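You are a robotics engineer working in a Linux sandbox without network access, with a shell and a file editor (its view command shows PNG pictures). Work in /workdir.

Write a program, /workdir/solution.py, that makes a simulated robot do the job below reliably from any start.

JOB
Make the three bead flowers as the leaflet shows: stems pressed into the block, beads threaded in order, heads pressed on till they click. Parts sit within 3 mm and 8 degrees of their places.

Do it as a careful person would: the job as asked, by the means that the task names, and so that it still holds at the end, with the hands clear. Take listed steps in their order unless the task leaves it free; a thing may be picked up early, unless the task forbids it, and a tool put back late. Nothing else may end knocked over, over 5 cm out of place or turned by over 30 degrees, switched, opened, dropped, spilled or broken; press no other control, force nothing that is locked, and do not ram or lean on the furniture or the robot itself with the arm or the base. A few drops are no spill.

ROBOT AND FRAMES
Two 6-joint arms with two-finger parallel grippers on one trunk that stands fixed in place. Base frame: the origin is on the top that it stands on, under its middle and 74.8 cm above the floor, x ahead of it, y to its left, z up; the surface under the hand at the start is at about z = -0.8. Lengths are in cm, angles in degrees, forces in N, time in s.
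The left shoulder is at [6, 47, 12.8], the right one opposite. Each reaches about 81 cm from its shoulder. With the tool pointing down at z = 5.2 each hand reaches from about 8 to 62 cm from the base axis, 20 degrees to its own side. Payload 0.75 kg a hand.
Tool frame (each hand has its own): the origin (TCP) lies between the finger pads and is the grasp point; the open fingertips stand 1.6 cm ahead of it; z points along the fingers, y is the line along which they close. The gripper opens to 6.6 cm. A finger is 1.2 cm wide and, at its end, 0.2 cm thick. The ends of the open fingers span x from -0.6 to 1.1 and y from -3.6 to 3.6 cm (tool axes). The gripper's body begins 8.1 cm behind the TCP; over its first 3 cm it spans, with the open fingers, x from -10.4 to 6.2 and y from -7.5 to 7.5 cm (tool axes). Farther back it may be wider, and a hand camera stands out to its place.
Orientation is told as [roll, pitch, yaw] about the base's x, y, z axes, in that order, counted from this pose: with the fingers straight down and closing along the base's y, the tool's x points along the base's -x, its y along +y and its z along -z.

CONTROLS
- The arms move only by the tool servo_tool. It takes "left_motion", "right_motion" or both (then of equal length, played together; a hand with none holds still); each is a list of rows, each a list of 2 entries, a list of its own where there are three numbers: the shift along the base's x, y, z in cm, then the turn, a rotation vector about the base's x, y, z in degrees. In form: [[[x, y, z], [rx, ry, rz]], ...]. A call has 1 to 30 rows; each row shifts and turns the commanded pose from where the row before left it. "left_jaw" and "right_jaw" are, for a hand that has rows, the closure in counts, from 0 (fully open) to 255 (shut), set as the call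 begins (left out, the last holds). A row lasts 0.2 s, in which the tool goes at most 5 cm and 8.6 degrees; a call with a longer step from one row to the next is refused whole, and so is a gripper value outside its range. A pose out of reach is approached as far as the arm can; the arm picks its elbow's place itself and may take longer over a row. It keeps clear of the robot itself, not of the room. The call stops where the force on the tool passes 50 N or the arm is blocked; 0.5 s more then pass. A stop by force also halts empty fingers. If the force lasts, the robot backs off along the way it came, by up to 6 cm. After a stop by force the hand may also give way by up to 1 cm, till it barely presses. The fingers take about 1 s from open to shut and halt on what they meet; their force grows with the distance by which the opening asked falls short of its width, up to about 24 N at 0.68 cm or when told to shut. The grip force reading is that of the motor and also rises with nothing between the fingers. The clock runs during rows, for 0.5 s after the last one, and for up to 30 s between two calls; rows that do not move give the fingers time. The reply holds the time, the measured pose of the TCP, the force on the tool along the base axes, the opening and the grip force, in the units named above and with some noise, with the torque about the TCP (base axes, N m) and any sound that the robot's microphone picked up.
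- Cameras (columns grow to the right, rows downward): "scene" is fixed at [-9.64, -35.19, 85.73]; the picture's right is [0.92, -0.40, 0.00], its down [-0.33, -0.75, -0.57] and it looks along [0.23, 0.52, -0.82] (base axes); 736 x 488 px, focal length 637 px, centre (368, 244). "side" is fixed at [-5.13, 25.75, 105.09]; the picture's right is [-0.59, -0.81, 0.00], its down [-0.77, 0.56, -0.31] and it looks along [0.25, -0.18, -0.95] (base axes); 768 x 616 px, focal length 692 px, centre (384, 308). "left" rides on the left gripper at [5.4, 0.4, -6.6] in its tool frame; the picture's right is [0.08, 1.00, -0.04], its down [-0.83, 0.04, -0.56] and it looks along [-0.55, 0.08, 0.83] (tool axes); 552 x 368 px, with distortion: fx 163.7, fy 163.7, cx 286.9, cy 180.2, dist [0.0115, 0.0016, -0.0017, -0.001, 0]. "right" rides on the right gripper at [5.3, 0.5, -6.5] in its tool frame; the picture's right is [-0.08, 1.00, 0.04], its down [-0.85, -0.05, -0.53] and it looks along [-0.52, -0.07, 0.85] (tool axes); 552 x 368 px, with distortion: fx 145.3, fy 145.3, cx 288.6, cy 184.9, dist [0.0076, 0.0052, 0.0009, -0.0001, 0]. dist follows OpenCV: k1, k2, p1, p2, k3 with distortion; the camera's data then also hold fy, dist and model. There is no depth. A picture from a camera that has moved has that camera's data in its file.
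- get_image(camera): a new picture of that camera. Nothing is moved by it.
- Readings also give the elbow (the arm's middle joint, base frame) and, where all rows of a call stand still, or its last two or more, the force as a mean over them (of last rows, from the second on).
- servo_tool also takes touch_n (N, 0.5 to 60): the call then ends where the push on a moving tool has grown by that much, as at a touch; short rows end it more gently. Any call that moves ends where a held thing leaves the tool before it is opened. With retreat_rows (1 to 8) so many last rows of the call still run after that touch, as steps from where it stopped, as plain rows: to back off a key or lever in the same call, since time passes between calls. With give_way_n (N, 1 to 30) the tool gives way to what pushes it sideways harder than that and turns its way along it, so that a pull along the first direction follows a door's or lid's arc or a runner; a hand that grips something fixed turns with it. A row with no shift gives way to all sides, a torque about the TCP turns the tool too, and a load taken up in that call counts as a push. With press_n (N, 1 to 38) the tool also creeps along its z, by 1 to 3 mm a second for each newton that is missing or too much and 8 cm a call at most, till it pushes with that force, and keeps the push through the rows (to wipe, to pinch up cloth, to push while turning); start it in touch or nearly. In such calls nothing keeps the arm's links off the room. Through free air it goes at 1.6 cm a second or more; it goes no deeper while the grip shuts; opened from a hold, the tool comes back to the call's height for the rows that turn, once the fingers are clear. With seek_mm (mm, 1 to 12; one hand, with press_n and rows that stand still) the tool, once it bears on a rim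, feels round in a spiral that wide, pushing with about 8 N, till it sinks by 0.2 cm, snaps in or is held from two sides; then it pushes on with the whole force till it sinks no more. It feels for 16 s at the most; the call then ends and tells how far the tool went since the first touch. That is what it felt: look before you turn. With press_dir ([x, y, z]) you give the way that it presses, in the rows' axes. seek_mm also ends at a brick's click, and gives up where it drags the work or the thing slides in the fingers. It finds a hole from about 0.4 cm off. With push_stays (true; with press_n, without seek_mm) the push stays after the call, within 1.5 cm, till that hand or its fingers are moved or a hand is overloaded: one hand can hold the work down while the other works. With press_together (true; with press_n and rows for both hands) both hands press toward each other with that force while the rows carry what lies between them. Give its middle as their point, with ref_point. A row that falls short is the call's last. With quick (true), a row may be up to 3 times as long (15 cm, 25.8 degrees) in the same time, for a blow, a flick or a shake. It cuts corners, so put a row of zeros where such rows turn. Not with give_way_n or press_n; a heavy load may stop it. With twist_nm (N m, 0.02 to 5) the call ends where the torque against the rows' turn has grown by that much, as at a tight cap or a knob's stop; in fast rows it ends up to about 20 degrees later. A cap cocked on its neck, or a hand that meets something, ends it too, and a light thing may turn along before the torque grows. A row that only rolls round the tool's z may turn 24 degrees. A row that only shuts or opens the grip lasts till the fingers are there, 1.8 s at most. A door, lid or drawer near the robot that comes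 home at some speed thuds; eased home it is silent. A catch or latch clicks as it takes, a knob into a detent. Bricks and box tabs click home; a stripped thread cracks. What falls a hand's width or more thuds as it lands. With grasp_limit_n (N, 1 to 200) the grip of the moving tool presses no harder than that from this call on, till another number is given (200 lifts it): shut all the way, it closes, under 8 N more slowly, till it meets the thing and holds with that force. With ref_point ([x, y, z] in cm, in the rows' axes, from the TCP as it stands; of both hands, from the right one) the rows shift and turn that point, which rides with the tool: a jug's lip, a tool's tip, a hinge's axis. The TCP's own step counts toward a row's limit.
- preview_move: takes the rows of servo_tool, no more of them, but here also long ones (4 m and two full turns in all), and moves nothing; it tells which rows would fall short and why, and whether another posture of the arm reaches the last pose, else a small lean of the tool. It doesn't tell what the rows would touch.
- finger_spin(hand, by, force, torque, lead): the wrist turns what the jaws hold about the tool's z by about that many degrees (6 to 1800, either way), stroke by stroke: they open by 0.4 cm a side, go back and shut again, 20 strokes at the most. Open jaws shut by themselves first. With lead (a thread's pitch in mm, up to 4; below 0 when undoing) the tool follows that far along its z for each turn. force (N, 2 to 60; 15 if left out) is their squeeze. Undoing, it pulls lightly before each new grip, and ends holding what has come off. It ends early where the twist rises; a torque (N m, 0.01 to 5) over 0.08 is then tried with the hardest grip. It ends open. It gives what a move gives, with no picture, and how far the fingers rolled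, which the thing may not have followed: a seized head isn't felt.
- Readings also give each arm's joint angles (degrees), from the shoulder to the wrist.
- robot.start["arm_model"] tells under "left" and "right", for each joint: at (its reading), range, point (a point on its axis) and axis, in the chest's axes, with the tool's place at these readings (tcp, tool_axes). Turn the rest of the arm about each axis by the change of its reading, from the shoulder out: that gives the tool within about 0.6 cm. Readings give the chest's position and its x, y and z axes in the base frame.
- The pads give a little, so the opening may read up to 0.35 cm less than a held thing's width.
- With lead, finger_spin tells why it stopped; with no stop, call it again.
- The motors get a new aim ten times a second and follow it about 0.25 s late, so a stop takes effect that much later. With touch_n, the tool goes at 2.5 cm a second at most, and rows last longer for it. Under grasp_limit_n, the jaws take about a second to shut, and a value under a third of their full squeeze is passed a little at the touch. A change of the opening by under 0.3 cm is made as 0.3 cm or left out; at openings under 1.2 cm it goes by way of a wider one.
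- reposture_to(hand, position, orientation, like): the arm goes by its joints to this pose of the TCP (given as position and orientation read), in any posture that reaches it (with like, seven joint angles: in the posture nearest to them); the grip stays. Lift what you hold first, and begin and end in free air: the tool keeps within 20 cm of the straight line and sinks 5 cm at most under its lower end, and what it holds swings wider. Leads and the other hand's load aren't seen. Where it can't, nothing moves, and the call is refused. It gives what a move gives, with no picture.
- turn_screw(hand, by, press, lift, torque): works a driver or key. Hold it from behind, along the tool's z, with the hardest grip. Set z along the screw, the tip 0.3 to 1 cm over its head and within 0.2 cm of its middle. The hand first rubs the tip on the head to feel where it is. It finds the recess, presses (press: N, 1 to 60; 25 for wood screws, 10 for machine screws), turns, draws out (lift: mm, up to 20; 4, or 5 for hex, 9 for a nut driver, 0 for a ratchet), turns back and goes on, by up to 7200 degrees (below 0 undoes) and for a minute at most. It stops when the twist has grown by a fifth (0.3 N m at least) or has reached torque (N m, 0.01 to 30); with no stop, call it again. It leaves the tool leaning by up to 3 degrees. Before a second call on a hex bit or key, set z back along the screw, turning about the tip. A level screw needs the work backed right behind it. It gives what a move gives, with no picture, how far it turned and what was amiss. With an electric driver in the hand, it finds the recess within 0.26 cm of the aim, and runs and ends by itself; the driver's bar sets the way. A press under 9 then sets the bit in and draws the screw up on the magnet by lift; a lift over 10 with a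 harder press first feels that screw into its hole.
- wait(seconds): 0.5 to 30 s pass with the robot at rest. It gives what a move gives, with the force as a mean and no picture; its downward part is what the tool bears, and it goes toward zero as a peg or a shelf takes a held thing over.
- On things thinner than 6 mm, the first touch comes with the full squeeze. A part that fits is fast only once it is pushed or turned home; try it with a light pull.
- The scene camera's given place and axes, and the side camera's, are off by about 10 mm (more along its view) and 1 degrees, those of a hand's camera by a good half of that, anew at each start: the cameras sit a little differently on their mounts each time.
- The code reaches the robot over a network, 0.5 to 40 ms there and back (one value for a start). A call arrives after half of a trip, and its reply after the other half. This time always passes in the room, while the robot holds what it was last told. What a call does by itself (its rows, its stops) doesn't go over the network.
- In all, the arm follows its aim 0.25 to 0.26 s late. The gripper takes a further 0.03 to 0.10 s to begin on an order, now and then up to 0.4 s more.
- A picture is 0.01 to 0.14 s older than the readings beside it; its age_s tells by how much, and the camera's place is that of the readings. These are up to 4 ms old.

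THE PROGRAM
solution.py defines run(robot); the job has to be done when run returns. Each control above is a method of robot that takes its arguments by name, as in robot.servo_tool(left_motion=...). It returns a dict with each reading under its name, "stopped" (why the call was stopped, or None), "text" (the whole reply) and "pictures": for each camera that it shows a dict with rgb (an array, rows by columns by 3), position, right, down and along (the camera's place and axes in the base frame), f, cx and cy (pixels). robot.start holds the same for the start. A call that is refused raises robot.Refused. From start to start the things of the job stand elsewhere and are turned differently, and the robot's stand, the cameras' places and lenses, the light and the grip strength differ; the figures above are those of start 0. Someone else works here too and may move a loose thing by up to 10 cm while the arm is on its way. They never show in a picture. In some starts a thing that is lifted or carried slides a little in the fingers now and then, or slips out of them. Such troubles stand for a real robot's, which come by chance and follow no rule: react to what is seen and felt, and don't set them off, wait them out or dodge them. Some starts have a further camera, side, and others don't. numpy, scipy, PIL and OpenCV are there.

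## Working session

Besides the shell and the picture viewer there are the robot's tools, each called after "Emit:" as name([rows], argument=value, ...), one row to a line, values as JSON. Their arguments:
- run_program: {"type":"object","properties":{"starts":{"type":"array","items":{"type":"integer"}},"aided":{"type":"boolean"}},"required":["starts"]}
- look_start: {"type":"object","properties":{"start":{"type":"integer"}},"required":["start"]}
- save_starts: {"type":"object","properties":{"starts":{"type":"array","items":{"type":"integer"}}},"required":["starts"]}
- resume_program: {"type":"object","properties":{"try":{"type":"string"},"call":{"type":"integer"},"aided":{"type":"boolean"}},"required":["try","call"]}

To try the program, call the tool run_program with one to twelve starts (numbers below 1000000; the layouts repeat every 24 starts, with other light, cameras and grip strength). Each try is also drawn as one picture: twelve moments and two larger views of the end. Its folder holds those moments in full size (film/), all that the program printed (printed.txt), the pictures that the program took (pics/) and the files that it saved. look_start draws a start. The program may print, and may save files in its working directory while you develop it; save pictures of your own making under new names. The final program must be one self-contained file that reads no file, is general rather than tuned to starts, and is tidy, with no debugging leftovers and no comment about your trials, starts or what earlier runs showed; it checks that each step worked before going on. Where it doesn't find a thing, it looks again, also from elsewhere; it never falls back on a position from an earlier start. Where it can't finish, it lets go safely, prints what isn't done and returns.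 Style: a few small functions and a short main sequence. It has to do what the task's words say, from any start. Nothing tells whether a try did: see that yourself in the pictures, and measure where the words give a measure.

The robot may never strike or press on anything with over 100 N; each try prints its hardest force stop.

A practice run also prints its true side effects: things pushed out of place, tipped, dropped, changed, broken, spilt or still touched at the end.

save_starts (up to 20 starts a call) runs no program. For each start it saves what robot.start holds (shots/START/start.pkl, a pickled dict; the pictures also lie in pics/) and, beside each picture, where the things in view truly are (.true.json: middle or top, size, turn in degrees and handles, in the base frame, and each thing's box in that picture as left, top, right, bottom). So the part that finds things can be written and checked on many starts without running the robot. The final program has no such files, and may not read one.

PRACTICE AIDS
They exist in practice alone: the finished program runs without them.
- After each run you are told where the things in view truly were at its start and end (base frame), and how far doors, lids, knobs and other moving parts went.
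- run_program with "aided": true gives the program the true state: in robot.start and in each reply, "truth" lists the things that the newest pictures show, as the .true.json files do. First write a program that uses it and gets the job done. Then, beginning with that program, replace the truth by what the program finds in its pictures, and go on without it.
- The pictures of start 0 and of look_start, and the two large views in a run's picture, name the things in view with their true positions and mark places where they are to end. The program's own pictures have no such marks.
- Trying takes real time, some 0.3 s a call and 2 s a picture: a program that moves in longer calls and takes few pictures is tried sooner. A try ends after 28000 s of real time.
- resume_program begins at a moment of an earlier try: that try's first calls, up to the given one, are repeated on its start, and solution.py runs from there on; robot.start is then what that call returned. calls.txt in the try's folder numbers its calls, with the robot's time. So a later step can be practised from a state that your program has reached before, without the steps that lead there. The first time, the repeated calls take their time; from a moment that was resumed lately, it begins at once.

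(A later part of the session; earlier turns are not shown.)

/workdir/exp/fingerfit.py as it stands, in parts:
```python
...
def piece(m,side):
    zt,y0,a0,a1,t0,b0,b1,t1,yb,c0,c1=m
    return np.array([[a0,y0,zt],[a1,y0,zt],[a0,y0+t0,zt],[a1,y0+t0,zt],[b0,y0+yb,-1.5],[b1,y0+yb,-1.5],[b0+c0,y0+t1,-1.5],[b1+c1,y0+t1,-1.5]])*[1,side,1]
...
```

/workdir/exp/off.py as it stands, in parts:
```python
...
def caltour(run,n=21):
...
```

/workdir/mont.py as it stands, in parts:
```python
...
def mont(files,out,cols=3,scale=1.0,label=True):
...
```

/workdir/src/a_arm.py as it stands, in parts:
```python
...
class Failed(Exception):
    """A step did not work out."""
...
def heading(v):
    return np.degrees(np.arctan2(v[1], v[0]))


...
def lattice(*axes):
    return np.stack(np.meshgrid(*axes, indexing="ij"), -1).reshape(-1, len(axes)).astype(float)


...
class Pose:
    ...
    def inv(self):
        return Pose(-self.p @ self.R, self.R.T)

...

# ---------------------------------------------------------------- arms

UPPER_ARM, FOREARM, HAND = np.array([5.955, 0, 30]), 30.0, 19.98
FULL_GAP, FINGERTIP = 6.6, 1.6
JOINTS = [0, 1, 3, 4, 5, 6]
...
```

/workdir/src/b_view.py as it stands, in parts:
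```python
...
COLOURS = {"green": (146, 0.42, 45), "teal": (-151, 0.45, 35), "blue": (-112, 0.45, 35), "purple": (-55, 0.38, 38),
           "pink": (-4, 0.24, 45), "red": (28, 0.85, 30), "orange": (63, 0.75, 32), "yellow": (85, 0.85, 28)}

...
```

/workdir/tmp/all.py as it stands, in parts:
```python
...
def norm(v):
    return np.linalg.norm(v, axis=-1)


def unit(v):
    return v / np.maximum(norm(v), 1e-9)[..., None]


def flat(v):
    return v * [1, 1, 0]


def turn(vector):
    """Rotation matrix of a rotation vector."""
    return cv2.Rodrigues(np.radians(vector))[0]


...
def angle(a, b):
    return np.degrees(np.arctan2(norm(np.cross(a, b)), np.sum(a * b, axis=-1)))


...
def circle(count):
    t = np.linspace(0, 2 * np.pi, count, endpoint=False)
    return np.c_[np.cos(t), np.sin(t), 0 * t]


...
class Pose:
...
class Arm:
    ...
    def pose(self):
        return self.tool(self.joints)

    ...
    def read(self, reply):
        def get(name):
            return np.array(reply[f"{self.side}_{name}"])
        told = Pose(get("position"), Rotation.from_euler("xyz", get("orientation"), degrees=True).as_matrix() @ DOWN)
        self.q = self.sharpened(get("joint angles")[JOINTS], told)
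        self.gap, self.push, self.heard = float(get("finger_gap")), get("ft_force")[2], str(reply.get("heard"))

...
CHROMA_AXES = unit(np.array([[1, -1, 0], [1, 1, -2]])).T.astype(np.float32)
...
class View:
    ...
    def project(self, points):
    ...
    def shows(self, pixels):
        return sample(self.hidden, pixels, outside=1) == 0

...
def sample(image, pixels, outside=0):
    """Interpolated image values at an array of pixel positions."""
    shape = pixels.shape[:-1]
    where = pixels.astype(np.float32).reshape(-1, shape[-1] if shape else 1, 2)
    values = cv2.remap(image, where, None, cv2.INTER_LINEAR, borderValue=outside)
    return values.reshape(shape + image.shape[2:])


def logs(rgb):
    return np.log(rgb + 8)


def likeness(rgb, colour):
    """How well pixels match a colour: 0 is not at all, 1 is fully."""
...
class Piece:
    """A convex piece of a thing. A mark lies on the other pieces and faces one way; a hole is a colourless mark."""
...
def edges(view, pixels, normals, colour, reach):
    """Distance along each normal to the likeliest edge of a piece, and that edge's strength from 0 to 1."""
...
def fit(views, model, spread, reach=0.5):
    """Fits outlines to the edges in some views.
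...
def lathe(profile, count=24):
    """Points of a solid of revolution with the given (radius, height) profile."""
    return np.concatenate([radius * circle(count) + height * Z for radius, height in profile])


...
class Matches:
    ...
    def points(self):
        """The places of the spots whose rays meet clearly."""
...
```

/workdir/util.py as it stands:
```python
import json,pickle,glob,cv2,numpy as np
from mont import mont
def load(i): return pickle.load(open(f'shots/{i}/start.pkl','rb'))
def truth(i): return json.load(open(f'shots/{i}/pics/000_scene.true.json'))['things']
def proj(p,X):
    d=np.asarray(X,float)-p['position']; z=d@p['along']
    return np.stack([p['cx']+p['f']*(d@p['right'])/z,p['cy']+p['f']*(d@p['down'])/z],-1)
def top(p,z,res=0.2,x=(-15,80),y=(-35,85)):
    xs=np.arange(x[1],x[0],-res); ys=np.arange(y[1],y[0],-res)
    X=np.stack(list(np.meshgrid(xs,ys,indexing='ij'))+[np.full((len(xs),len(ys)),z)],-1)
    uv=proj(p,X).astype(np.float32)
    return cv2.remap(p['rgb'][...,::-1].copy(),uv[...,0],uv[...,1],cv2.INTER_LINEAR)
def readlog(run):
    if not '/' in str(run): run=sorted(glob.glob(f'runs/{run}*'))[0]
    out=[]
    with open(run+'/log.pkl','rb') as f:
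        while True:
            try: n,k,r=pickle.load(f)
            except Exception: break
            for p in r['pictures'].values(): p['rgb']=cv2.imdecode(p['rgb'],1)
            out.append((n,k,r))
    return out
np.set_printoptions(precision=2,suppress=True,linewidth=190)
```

```bash
cd /workdir && cat > src/d_parts.py <<'E'


# ---------------------------------------------------------------- the kit

STEMS = {"yellow": (9.07, 3), "green": (13.7, 5), "orange": (12.55, 4)}   # length, and beads that fit on it
BEADS = {"green": ("round", 3), "purple": ("cube", 2), "teal": ("barrel", 1), "pink": ("round", 2),
         "orange": ("disc", 2), "yellow": ("barrel", 1), "white": ("round", 1)}
BLOCK, RING_SPACING, STEM_DEPTH, HEAD_DEPTH = np.array([22, 8, 3.2]), 7.0, 2.2, 1.2


@dataclass(eq=False)
class Part:
    """A part of the kit. Its frame lies in the middle of its foot, with z up along its hole."""
    sort: str
    colour: str
    pieces: list
    waist: float            # height at which it is gripped
    sides: int = 0          # faces or petals; 0 for a round part
    pose: Pose = None       # None while its place is unknown

    def __post_init__(self):
        self.points = np.concatenate([piece.points for piece in self.pieces])
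        self.radius, self.height = norm(flat(self.points)).max(), self.points[:, 2].max()

    def __str__(self):
        return f"{self.colour} {self.sort}"

    @property
    def middle(self):
        return self.pose(self.waist * Z)

    @property
    def upright(self):
        return angle(self.pose.axis, Z) < 20

    def at(self, pose):
        return replace(self, pose=pose)

    def scaled(self, scale):
        pieces = [replace(piece, points=scale * piece.points) for piece in self.pieces]
        return replace(self, pieces=pieces, waist=scale * self.waist)


def bead(colour, form):
    radius, end, half = {"round": (1.2, 0.62, 1.03), "disc": (1.5, 1.4, 0.57), "barrel": (0.98, 0.7, 1.3),
                         "cube": (1.38, 1.38, 1.0)}[form]
    profile = [(np.sqrt(radius**2 - (radius**2 - end**2) * t * t), half * (1 + t)) for t in np.linspace(-1, 1, 7)]
    sides = 4 if form == "cube" else 0
    holes = [Piece(lathe([(0.36, half + way * half)], 16), None, way * Z) for way in (1, -1)]
    return Part("bead", colour, [Piece(lathe(profile, sides or 24), colour)] + holes, half, sides)


def blossom(colour, petals, spread, width, low, high):
    plate = [lathe([(width, low), (width, high)], 16) + spread * way for way in circle(petals)]
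    plate.append(lathe([(spread, low), (spread, high)]))
    eye = lathe([(0.78, high), (0.73, high + 0.28), (0.4, high + 0.43), (0, high + 0.48)])
    pieces = [Piece(points, colour) for points in plate] + [Piece(eye, "yellow", Z), socket()]
    return Part("head", colour, pieces, (low + high) / 2, petals)


def socket():
    return Piece(lathe([(0.98, 0), (0.92, 1.45)]), "green")


def kit(scale):
    cup = lathe([(0.9, 1.45), (1.25, 1.7), (1.53, 2.2), (1.65, 3), (1.56, 3.75), (1.38, 4.62)])
    parts = [Part("stem", colour, [Piece(lathe([(0.29, 0), (0.29, length)], 12), colour)], length - 1.8)
             for colour, (length, _) in STEMS.items()]
    parts += [Part("head", "red", [Piece(cup, "red"), socket()], 3.0),
              blossom("blue", 5, 1.3, 0.97, 1.45, 2.4), blossom("white", 9, 1.77, 0.51, 1.4, 2.25)]
    parts += [bead(colour, form) for colour, (form, count) in BEADS.items() for _ in range(count)]
    return [part.scaled(scale) for part in parts]


def ring(colour, scale):
    """A coloured ring on the block and the hole in it."""
    return [Piece(1.8 * scale * circle(32), colour, Z), Piece(0.33 * scale * circle(16), None, Z)]


def nudged(pose, x, pivot):
    """A pose shifted by x[:3] and turned by x[3:] about a point of its own."""
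    return Pose(pose(pivot) + x[:3], turn(x[3:6]) @ pose.R) * Pose(-pivot)


def share(counts):
    """The share of some outlines that lies on edges."""
    return counts[0].sum() / (counts[1].sum() + 8)


def measure(views, part, reach, rise=0.3, lean=0.5):
    """The pose of a part that lies within reach of where it is thought to be, and how well it shows there."""
    def model(x, _):
        return [(nudged(part.pose, x, part.waist * Z), piece) for piece in part.pieces]
    twist = 15 if part.sides or not part.upright else 0.01
    x, counts = fit(views, model, [reach, reach, rise, lean, lean, twist], reach)
    return nudged(part.pose, x, part.waist * Z), counts
E
cat > src/e_survey.py <<'E'


# ---------------------------------------------------------------- maps of the table

CELL = 0.25
TABLE = np.stack(np.meshgrid(np.arange(-8, 74, CELL), np.arange(-32, 72, CELL), 0, indexing="ij"), -1)[:, :, 0]


def mosaic(views, places, facing=Z, sharpness=8):
    """The colours at some places, mostly from the views that look straight at them."""
    total, weight = 0, 1e-5
    for view in views:
        pixels = view.project(places)
        worth = view.shows(pixels) * np.maximum(unit(view.pose.p - places) @ facing, 0) ** sharpness
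        total, weight = total + sample(view.colours, pixels) * worth[..., None], weight + worth
    return (total / weight[..., None]).astype(np.float32)


def around(image, inner, outer):
    """The mean of a map over a ring round each cell."""
    steps = np.arange(-int(outer / CELL), int(outer / CELL) + 1) * CELL
    radii = np.hypot(*np.meshgrid(steps, steps))
    kernel = ((radii >= inner) & (radii <= outer)).astype(np.float32)
    return cv2.filter2D(image, -1, kernel / kernel.sum())


def spot(image, radius):
    """By how much round spots of this radius stand out in a map."""
    return np.maximum(around(image, 0, 0.8 * radius) - around(image, 1.25 * radius + 0.1, 1.25 * radius + 0.5), 0)


def peaks(score, count):
    """The places and values of a map's highest peaks."""
    tops = (score == cv2.dilate(score, np.ones((11, 11)))) & (score > 0)
    best = np.argsort(-score[tops])[:count]
    return zip(TABLE[tops][best], score[tops][best])


def nearest_views(views, place, count=6):
    showing = [view for view in views if view.shows(view.project(place + 1.5 * circle(6))).all()]
    showing.sort(key=lambda view: norm(view.pose.p - place))
    return max(([view for view in showing[:count + 2] if view.arm is other.arm][:count] for other in showing),
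               key=len, default=[])
E
cat > tmp/t.py <<'E'
exec(open('exp/off.py').read())
import functools
K=kit(1);ims=[]
for run in sorted(glob.glob('runs/022*')):
    A,V,T,P=caltour(run);z0=T[0]['foot_top_z'][0];s=T[0]['size'][0]/22;t=time.time()
    M=[{h:mosaic([v for v in V if v.arm is a],TABLE+Z*(z0+h*s)) for h in (1.1,2.05,2.6)} for a in A]
    S=np.mean([mosaic([v for v in V if v.arm is A[0]],TABLE+Z*(z0+h),sharpness=2) for h in (5,6.5,8)],0)
    pickle.dump((M,S),open('tmp/mos%s.pkl'%run[-2:],'wb'));print(time.time()-t)
    if run[-2:] in('75','77'): ims+=[m[::-1,::-1,::-1].astype(np.uint8) for m in (M[0][2.05],M[1][2.05],S)]
mont(ims,'tmp/a.png',3,1.3)
E
python3 tmp/t.py | tail -1
```

```text
1.223012924194336
```

View /workdir/tmp/a.png

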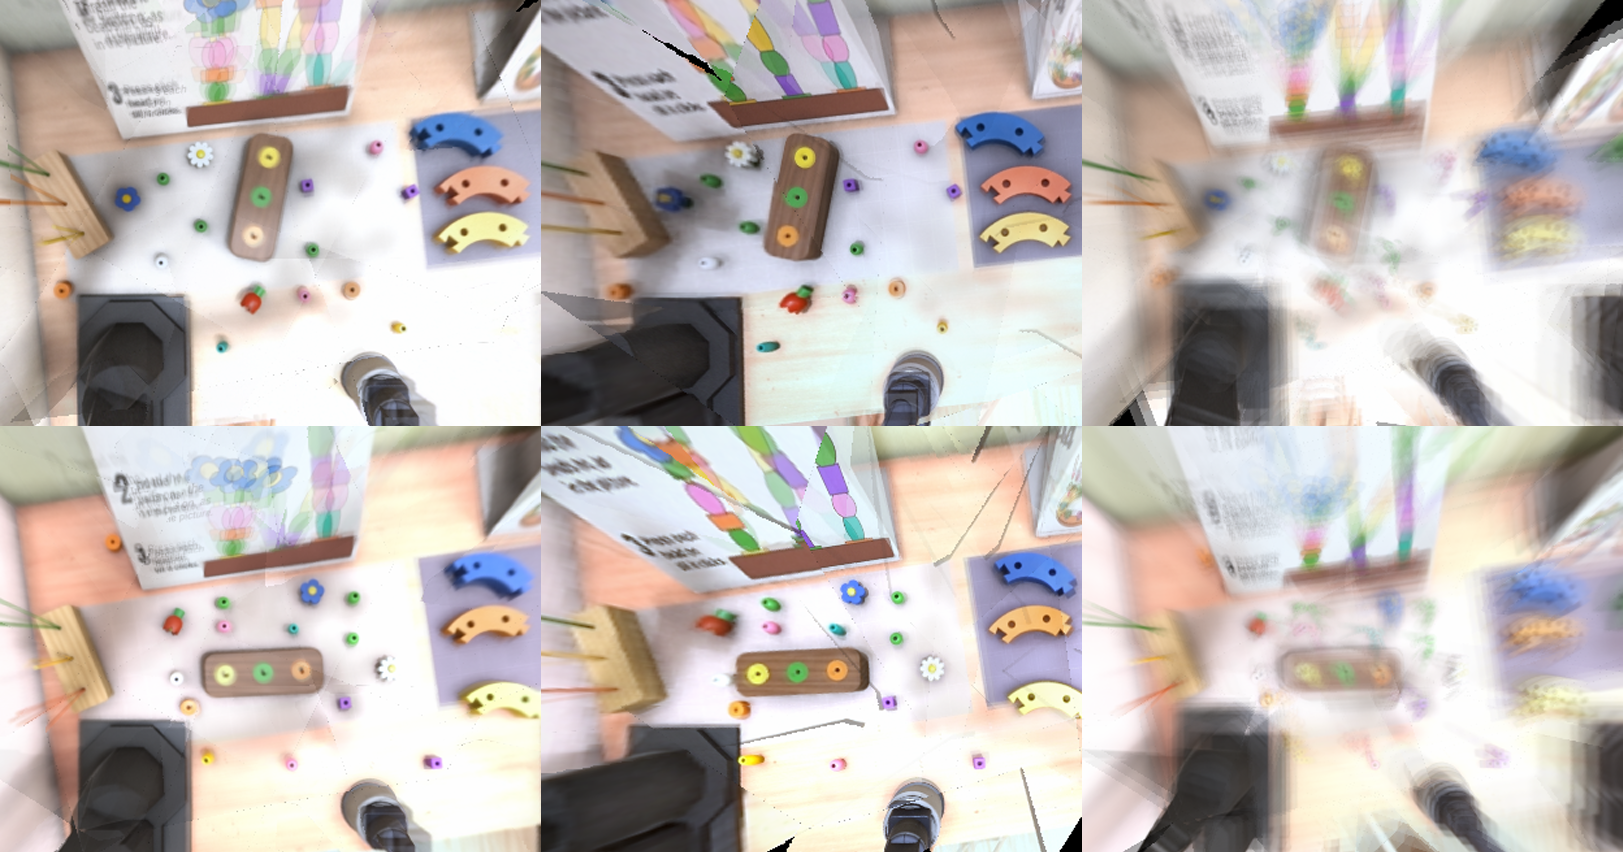

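```bash
cd /workdir && cat > src/e_survey.py <<'E'


# ---------------------------------------------------------------- maps of the table

CELL = 0.25


def grid(xs, ys):
    return np.stack(np.meshgrid(np.arange(*xs, CELL), np.arange(*ys, CELL), 0, indexing="ij"), -1)[:, :, 0]


TABLE = grid((-8, 74), (-32, 72))


def mosaic(views, places, facing=Z, sharpness=6, images=None):
    """The colours at some places, mostly from the views that look straight at them; grey where none does."""
    total, weight = 0 if images else 1e-3, 1e-5
    for view, image in zip(views, images or [view.colours for view in views]):
        pixels = view.project(places)
        clear = sample(cv2.erode(1 - view.hidden, np.ones((9, 9)), borderValue=0), pixels)
        worth = clear * np.maximum(unit(view.pose.p - places) @ facing, 0) ** sharpness
        total, weight = total + sample(image, pixels) * worth[..., None], weight + worth
    return (total / weight[..., None]).astype(np.float32)


def around(image, inner, outer):
    """The mean of a map over a ring round each cell."""
    steps = np.arange(-int(outer / CELL), int(outer / CELL) + 1) * CELL
    radii = np.hypot(*np.meshgrid(steps, steps))
    kernel = ((radii >= inner) & (radii <= outer)).astype(np.float32)
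    return cv2.filter2D(image, -1, kernel / kernel.sum())


def spot(image, radius):
    """By how much round spots of this radius stand out in a map."""
    return np.maximum(around(image, 0, 0.8 * radius) - around(image, 1.25 * radius + 0.1, 1.25 * radius + 0.5), 0)


def value_at(image, places):
    return sample(image, (places - TABLE[0, 0])[..., 1::-1] / CELL)


def peaks(score, count):
    """The places and values of a map's highest peaks."""
    tops = (score == cv2.dilate(score, np.ones((11, 11)))) & (score > 0)
    best = np.argsort(-score[tops])[:count]
    return list(zip(TABLE[tops][best], score[tops][best]))


def nearest_views(views, place, count=5):
    """The nearest views of a place, all from one hand."""
    showing = [view for view in views if view.shows(view.project(place + circle(6))).all()]
    showing = sorted(showing, key=lambda view: norm(view.pose.p - place))[:count + 2]
    return max(([view for view in showing if view.arm is other.arm] for other in showing), key=len, default=[])[:count]


# ---------------------------------------------------------------- the leaflet

def leaflet_plane(points):
    """A frame at the foot of the leaning plane that holds most points: x to the right, y up the sheet."""
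    points = points[(points[:, 2] > 3.5) & (norm(points) < 110)]
    a, b, c = points[np.random.default_rng(0).integers(len(points), size=(3, 500))]
    normals = unit(np.cross(b - a, c - a))
    near = abs(normals @ points.T - np.sum(normals * a, 1)[:, None]) < 0.6
    points = points[near[np.argmax(near.sum(1) * (abs(normals[:, 0]) > 0.5))]]
    middle = points.mean(0)
    normal = np.linalg.svd(points - middle, full_matrices=False)[2][2]
    normal = -np.sign(normal[0]) * normal
    right = unit(np.cross(Z, normal))
    up = np.cross(normal, right)
    return Pose(middle - up * middle[2] / up[2], np.stack([right, up, normal], 1)), points


class Leaflet:
    """The leaflet seen flat, measured by the brown block drawn on it. sheets holds it and its neighbour."""

    def __init__(self, views, points):
        self.pose, points = leaflet_plane(points)
        self.page = grid((-45, 45), (-3, 35))
        self.image = mosaic(views, self.pose(self.page), self.pose.axis, 3)
        chroma = logs(self.image) @ CHROMA_AXES
        brown = (abs(heading(np.moveaxis(chroma, -1, 0)) - 45) < 35) & (norm(chroma) > 0.2)
        brown &= self.image.mean(2) < 0.75 * np.percentile(self.image.mean(2), 60)
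        brown = ndimage.binary_opening(brown & (abs(self.page[..., 1] - 2.5) < 1.3), np.ones((12, 6)))
        labels, count = ndimage.label(brown)
        if not count:
            raise Failed("the leaflet was not found")
        across = self.page[labels == 1 + np.argmax(np.bincount(labels.ravel())[1:])][:, 0]
        self.left, self.width = across.min(), np.ptp(across)
        self.sheets = [(self.left - 0.44 * self.width, self.left + 1.05 * self.width)]
        beyond = [x for x in self.pose.inv(points)[:, 0] if x > self.sheets[0][1] + 12]
        if beyond:
            self.sheets.append((min(beyond) - 4, min(beyond) + 45))

    def solids(self):
        return [Solid(self.pose * Pose(np.array([(left + right) / 2, 0.5 * self.width, -6])),
                      np.array([(right - left) / 2, 0.58 * self.width, 6])) for left, right in self.sheets]

    def read(self, parts):
        """For each stem the beads and the head that the drawing shows on it: the best matching use of all parts."""
        zoom = self.width / BLOCK[0]
        likes = {part.colour: likeness(self.image, part.colour) for part in parts}
        scale = parts[0].height / STEMS[parts[0].colour][0]

        def match(part, column, below):
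            height = (sum(other.height + 0.12 for other in below) + part.waist) / scale + 3
            spots = zoom * lattice([-0.7, 0.7], [-0.3, 0, 0.3]) + [self.left + zoom * (4 + 7 * column), zoom * height]
            return np.sqrt(sample(likes[part.colour], (spots - self.page[0, 0, :2])[:, ::-1] / CELL).mean())

        beams = [(0, [])]
        for column, (_, count) in enumerate(STEMS.values()):
            for level, sort in enumerate(["bead"] * count + ["head"]):
                beams = [(score + match(part, column, used[len(used) - level:]), used + [part]) for score, used in beams
                         for part in {part.colour: part for part in parts if part.sort == sort and part not in used}.values()]
                beams = sorted(beams, key=lambda beam: -beam[0])[:60]
        order = iter(beams[0][1])
        self.scores = beams[0][0], beams[1][0]  #DEV
        return [[stem] + list(itertools.islice(order, STEMS[stem.colour][1] + 1)) for stem in parts[:3]]
E
python3 - <<'E'
s=open('/workdir/src/a_arm.py').read()
s=s.replace('''

# ---------------------------------------------------------------- arms
''','''

@dataclass(eq=False)
class Solid:
    """A box whose upright edges may be rounded."""
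    pose: Pose
    half: np.ndarray
    rounding: float = 0.0

    @property
    def points(self):
        corners = lattice(*[np.linspace(-1, 1, 5)] * 3) * (self.half - self.rounding * (X + Y))
        return self.pose((corners[:, None] + self.rounding * circle(8)).reshape(-1, 3))

    def distance(self, points):
        x, y, z = np.moveaxis(abs((points - self.pose.p) @ self.pose.R) - self.half, -1, 0)
        return corner_distance(corner_distance(x + self.rounding, y + self.rounding) - self.rounding, z)


def corner_distance(a, b):
    return np.hypot(np.maximum(a, 0), np.maximum(b, 0)) + np.minimum(np.maximum(a, b), 0)


# ---------------------------------------------------------------- arms
''')
open('/workdir/src/a_arm.py','w').write(s)
E
cat > tmp/t.py <<'E'
exec(open('exp/off.py').read())
ims=[]
for run in sorted(glob.glob('runs/022*')):
    A,V,T,P=caltour(run);t=time.time();L=Leaflet(V,P);F=L.read(kit(1));print(run[-2:],T[0]['size'][0]/22,L.width,np.array(L.sheets).ravel(),np.array(L.scores),[''.join(p.colour[:2] for p in f) for f in F],round(time.time()-t,1))
    im=L.image.astype(np.uint8)
    for a in np.ravel(L.sheets):
        if a<44: im[int((a+45)*4)]=(255,0,0)
    z=L.width/22
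    for c,f in enumerate(F):
        h=3
        for p in f[1:]: im[int((L.left+z*(4+7*c)+45)*4),int((z*(h+p.waist)+3)*4)]=0;h+=p.height+.12
    ims.append(im.transpose(1,0,2)[::-1,50:,::-1])
mont(ims,'tmp/a.png',3,1.6)
E
python3 tmp/t.py
```

```text
72 1.009090909090909 29.75 [-14.09  30.24] [15.03 14.44] ['yegrorpibl', 'grpugryeorwhre', 'ortepipugrwh'] 0.2
73 0.990909090909091 30.0 [-19.95  24.75  44.05  93.05] [12.77 11.96] ['yegrgrpibl', 'grorpugryewhre', 'orortepipuwh'] 0.2
74 1.0363636363636364 26.75 [-17.52  22.34  46.62  95.62] [14.07 13.51] ['yegrorpibl', 'grpugryeorwhre', 'ortepipugrwh'] 0.2
75 1.0681818181818181 30.25 [-24.06  21.01  45.45  94.45] [14.88 14.42] ['yegrorpibl', 'grpugryeorwhre', 'ortepipugrwh'] 0.2
76 0.9863636363636363 27.5 [-16.85  24.12  49.26  98.26] [12.66 12.63] ['yegrgrpibl', 'grorpugryewhre', 'orortepipuwh'] 0.2
77 1.0363636363636364 28.5 [-18.04  24.43  49.18  98.18] [13.09 12.97] ['yegrorpibl', 'grpugryeorwhre', 'ortepipugrwh'] 0.2
78 1.059090909090909 29.0 [-14.01  29.2   52.76 101.76] [12.66 12.39] ['yeorgrpibl', 'grpugryeorwhre', 'ortepipugrwh'] 0.2
79 0.9454545454545454 27.25 [-14.74  25.86  44.04  93.04] [15.15 14.58] ['yegrorpibl', 'grpugryeorwhre', 'ortepipugrwh'] 0.2
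80 1.0772727272727272 27.0 [-19.13  21.1   45.34  94.34] [13.98 13.46] ['yegrorpibl', 'grpugryeorwhre', 'ortepipugrwh'] 0.2
81 1.0818181818181818 26.5 [-18.16  21.33  48.12  97.12] [12.15 11.85] ['yegrorpibl', 'grpugryeorwhre', 'ortepipugrwh'] 0.2
82 0.9681818181818183 29.75 [-17.09  27.24  48.26  97.26] [13.19 13.16] ['yeorgrpibl', 'grpugryeorwhre', 'ortepipugrwh'] 0.2
83 1.0272727272727273 26.25 [-22.8   16.31  42.21  91.21] [14.59 14.01] ['yegrorpibl', 'grpugryeorwhre', 'ortepipugrwh'] 0.2
```

View /workdir/tmp/a.png

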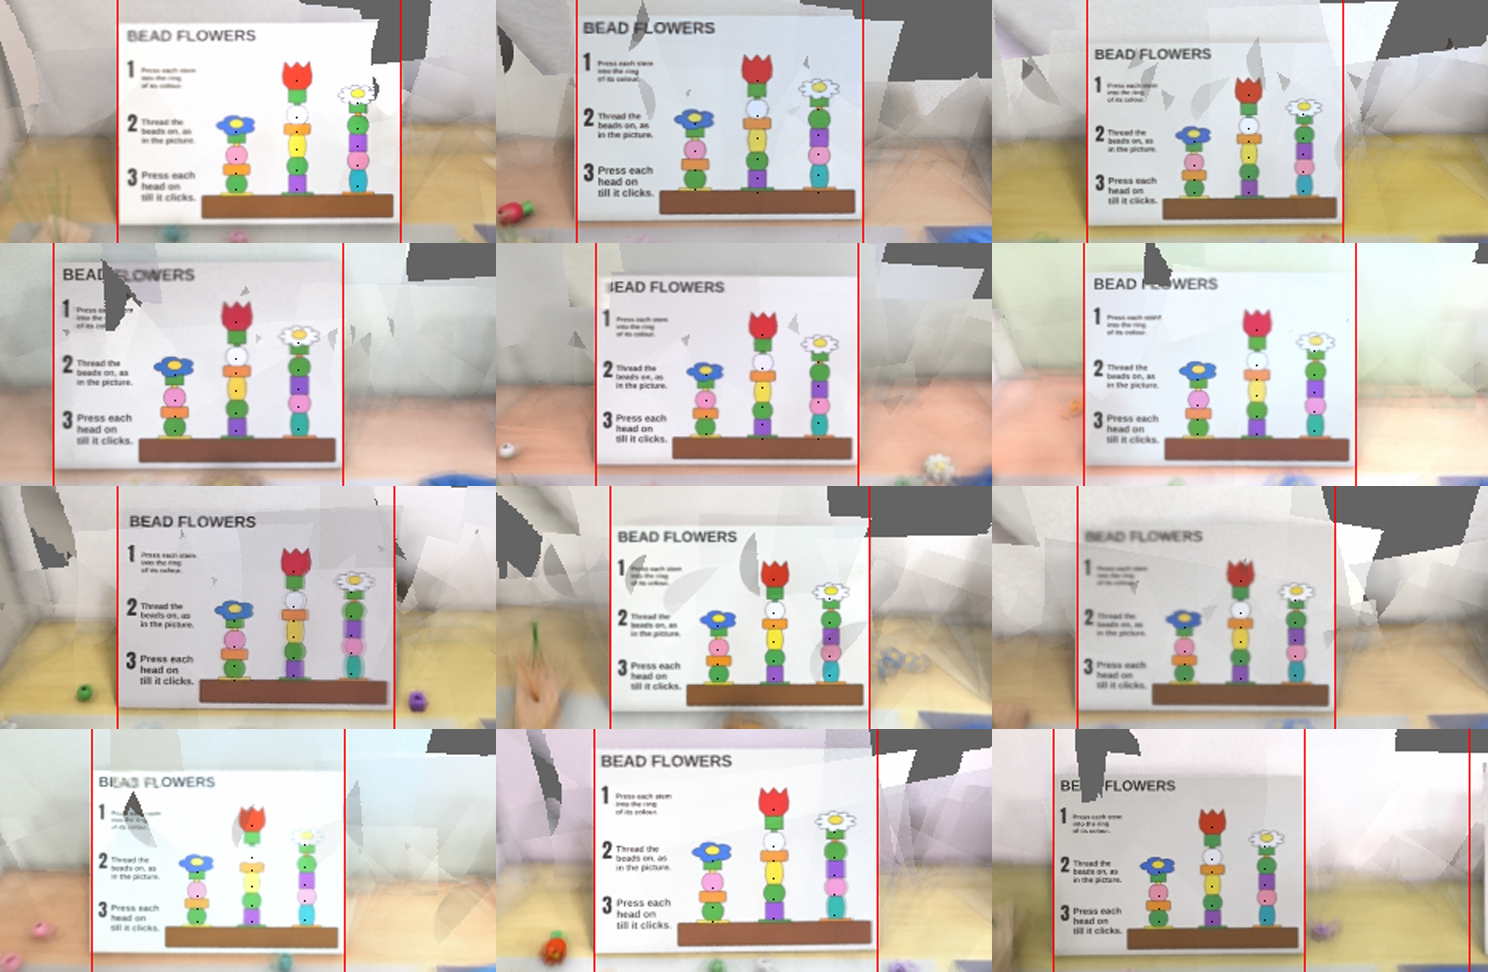

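```bash
cd /workdir && python3 - <<'E'
s=open('/workdir/src/e_survey.py').read()
a=s.index('class Leaflet:')
s=s[:a]+'''class Leaflet:
    """The leaflet seen flat, measured by the brown block drawn on it. sheets are it and the one beside it."""

    def __init__(self, views, points):
        self.pose, points = leaflet_plane(points)
        self.page = grid((-45, 45), (0, 35))
        image = mosaic(views, self.pose(self.page), self.pose.axis, 3)
        paper = np.median(image[norm(self.page - [5, 14, 0]) < 11], 0)
        self.image = image * paper.mean() / paper
        brown = (likeness(self.image, "brown") > 0.3) & (self.image.mean(2) < 0.75 * paper.mean())
        labels, count = ndimage.label(ndimage.binary_opening(brown & (abs(self.page[..., 1] - 3.5) < 2.5), np.ones((24, 6))))
        if not count:
            raise Failed("the leaflet was not found")
        block = self.page[labels == 1 + np.argmax(np.bincount(labels[abs(self.page[..., 0] - 8) < 15], None, 2)[1:])]
        self.corner, width = np.array([block[:, 0].min(), np.percentile(block[:, 1], 97)]), np.ptp(block[:, 0])
        self.zoom = width / BLOCK[0]
        spans = [self.corner[0] + width * np.array([-0.44, 1.05])]
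        beyond = [x for x in self.pose.inv(points)[:, 0] if x > spans[0][1] + 12]
        spans += [(min(beyond) - 4, min(beyond) + 45)] if beyond else []
        self.sheets = [Solid(self.pose * Pose(np.array([(left + right) / 2, 0.45 * width, -1])),
                             np.array([(right - left) / 2, 0.6 * width, 1])) for left, right in spans]

    def read(self, parts):
        """For each stem the beads and the head that the drawing shows on it: the best matching use of all parts."""
        likes = {part.colour: np.sqrt(likeness(self.image, part.colour)) for part in parts}

        def match(part, column, below):
            height = sum(other.height + 0.12 for other in below) + part.waist + 0.25
            spots = lattice([-0.7, 0, 0.7], np.linspace(-0.6, 0.6, 4) * min(part.waist, 1)) + [4 + 7 * column, height]
            cells = (self.corner + self.zoom * spots - self.page[0, 0, :2]) / CELL
            return sample(likes[part.colour], cells[:, ::-1]).mean()

        beams = [(0, [])]
        for column, (_, count) in enumerate(STEMS.values()):
            for level, sort in enumerate(["bead"] * count + ["head"]):
                beams = [(score + match(part, column, used[len(used) - level:]), used + [part]) for score, used in beams
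                         for part in {p.colour: p for p in parts if p.sort == sort and p not in used}.values()]
                beams = sorted(beams, key=lambda beam: -beam[0])[:60]
        order = iter(beams[0][1])
        self.scores = beams[0][0], beams[1][0]  #DEV
        return [[stem] + list(itertools.islice(order, STEMS[stem.colour][1] + 1)) for stem in parts[:3]]
'''
open('/workdir/src/e_survey.py','w').write(s)
s=open('/workdir/src/b_view.py').read()
s=s.replace('"yellow": (85, 0.85, 28)}','"yellow": (85, 0.85, 28),\n           "brown": (50, 0.45, 40)}')
open('/workdir/src/b_view.py','w').write(s)
E
cat > tmp/t.py <<'E'
exec(open('exp/off.py').read())
for run in sorted(glob.glob('runs/02[12]*')):
    A,V,T,P=caltour(run,21 if '022' in run else 19);t=time.time();L=Leaflet(V,P);F=L.read(kit(1));print(run[-2:],L.corner,L.zoom*22,np.array(L.scores),[''.join(p.colour[:2] for p in f) for f in F],round(time.time()-t,1))
E
python3 tmp/t.py
```

```text
48 [-23.75   4.58] 29.5 [13.15 12.53] ['yegrorpibl', 'grpugryeorwhre', 'ortepipugrwh'] 0.2
49 [-29.75   5.25] 30.25 [13.83 13.32] ['yegrorpibl', 'grpugryeorwhre', 'ortepipugrwh'] 0.2
51 [-45.    5.5] 30.75 [13.49 12.86] ['yegrorpibl', 'grpugryeorwhre', 'ortepipugrwh'] 0.2
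52 [-26.75   4.75] 27.750000000000004 [13.35 12.86] ['yegrorpibl', 'grpugryeorwhre', 'ortepipugrwh'] 0.2
72 [-1.    4.25] 29.75 [14.67 14.27] ['yegrorpibl', 'grpugryeorwhre', 'ortepipugrwh'] 0.2
73 [-7.  5.] 30.25 [14.33 13.94] ['yegrorpibl', 'grpugryeorwhre', 'ortepipugrwh'] 0.2
74 [-5.75  3.75] 26.75 [13.76 13.36] ['yegrorpibl', 'grpugryeorwhre', 'ortepipugrwh'] 0.2
75 [-10.75   4.25] 30.500000000000004 [14.35 13.94] ['yegrorpibl', 'grpugryeorwhre', 'ortepipugrwh'] 0.2
76 [-5.    4.25] 27.750000000000004 [14.38 13.91] ['yegrorpibl', 'grpugryeorwhre', 'ortepipugrwh'] 0.2
77 [-5.5   4.25] 28.5 [13.7  13.19] ['yegrorpibl', 'grpugryeorwhre', 'ortepipugrwh'] 0.2
78 [-1.25  4.5 ] 29.0 [13.86 13.38] ['yegrorpibl', 'grpugryeorwhre', 'ortepipugrwh'] 0.2
79 [-2.75  3.75] 27.5 [14.7 14.3] ['yegrorpibl', 'grpugryeorwhre', 'ortepipugrwh'] 0.2
80 [-7.5   3.75] 27.249999999999996 [13.87 13.46] ['yegrorpibl', 'grpugryeorwhre', 'ortepipugrwh'] 0.2
81 [-6.75  3.75] 26.75 [12.53 12.1 ] ['yegrorpibl', 'grpugryeorwhre', 'ortepipugrwh'] 0.2
82 [-4.   4.5] 29.75 [14.5  14.05] ['yegrorpibl', 'grpugryeorwhre', 'ortepipugrwh'] 0.2
83 [-11.25   3.75] 26.25 [14.08 13.7 ] ['yegrorpibl', 'grpugryeorwhre', 'ortepipugrwh'] 0.2
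```

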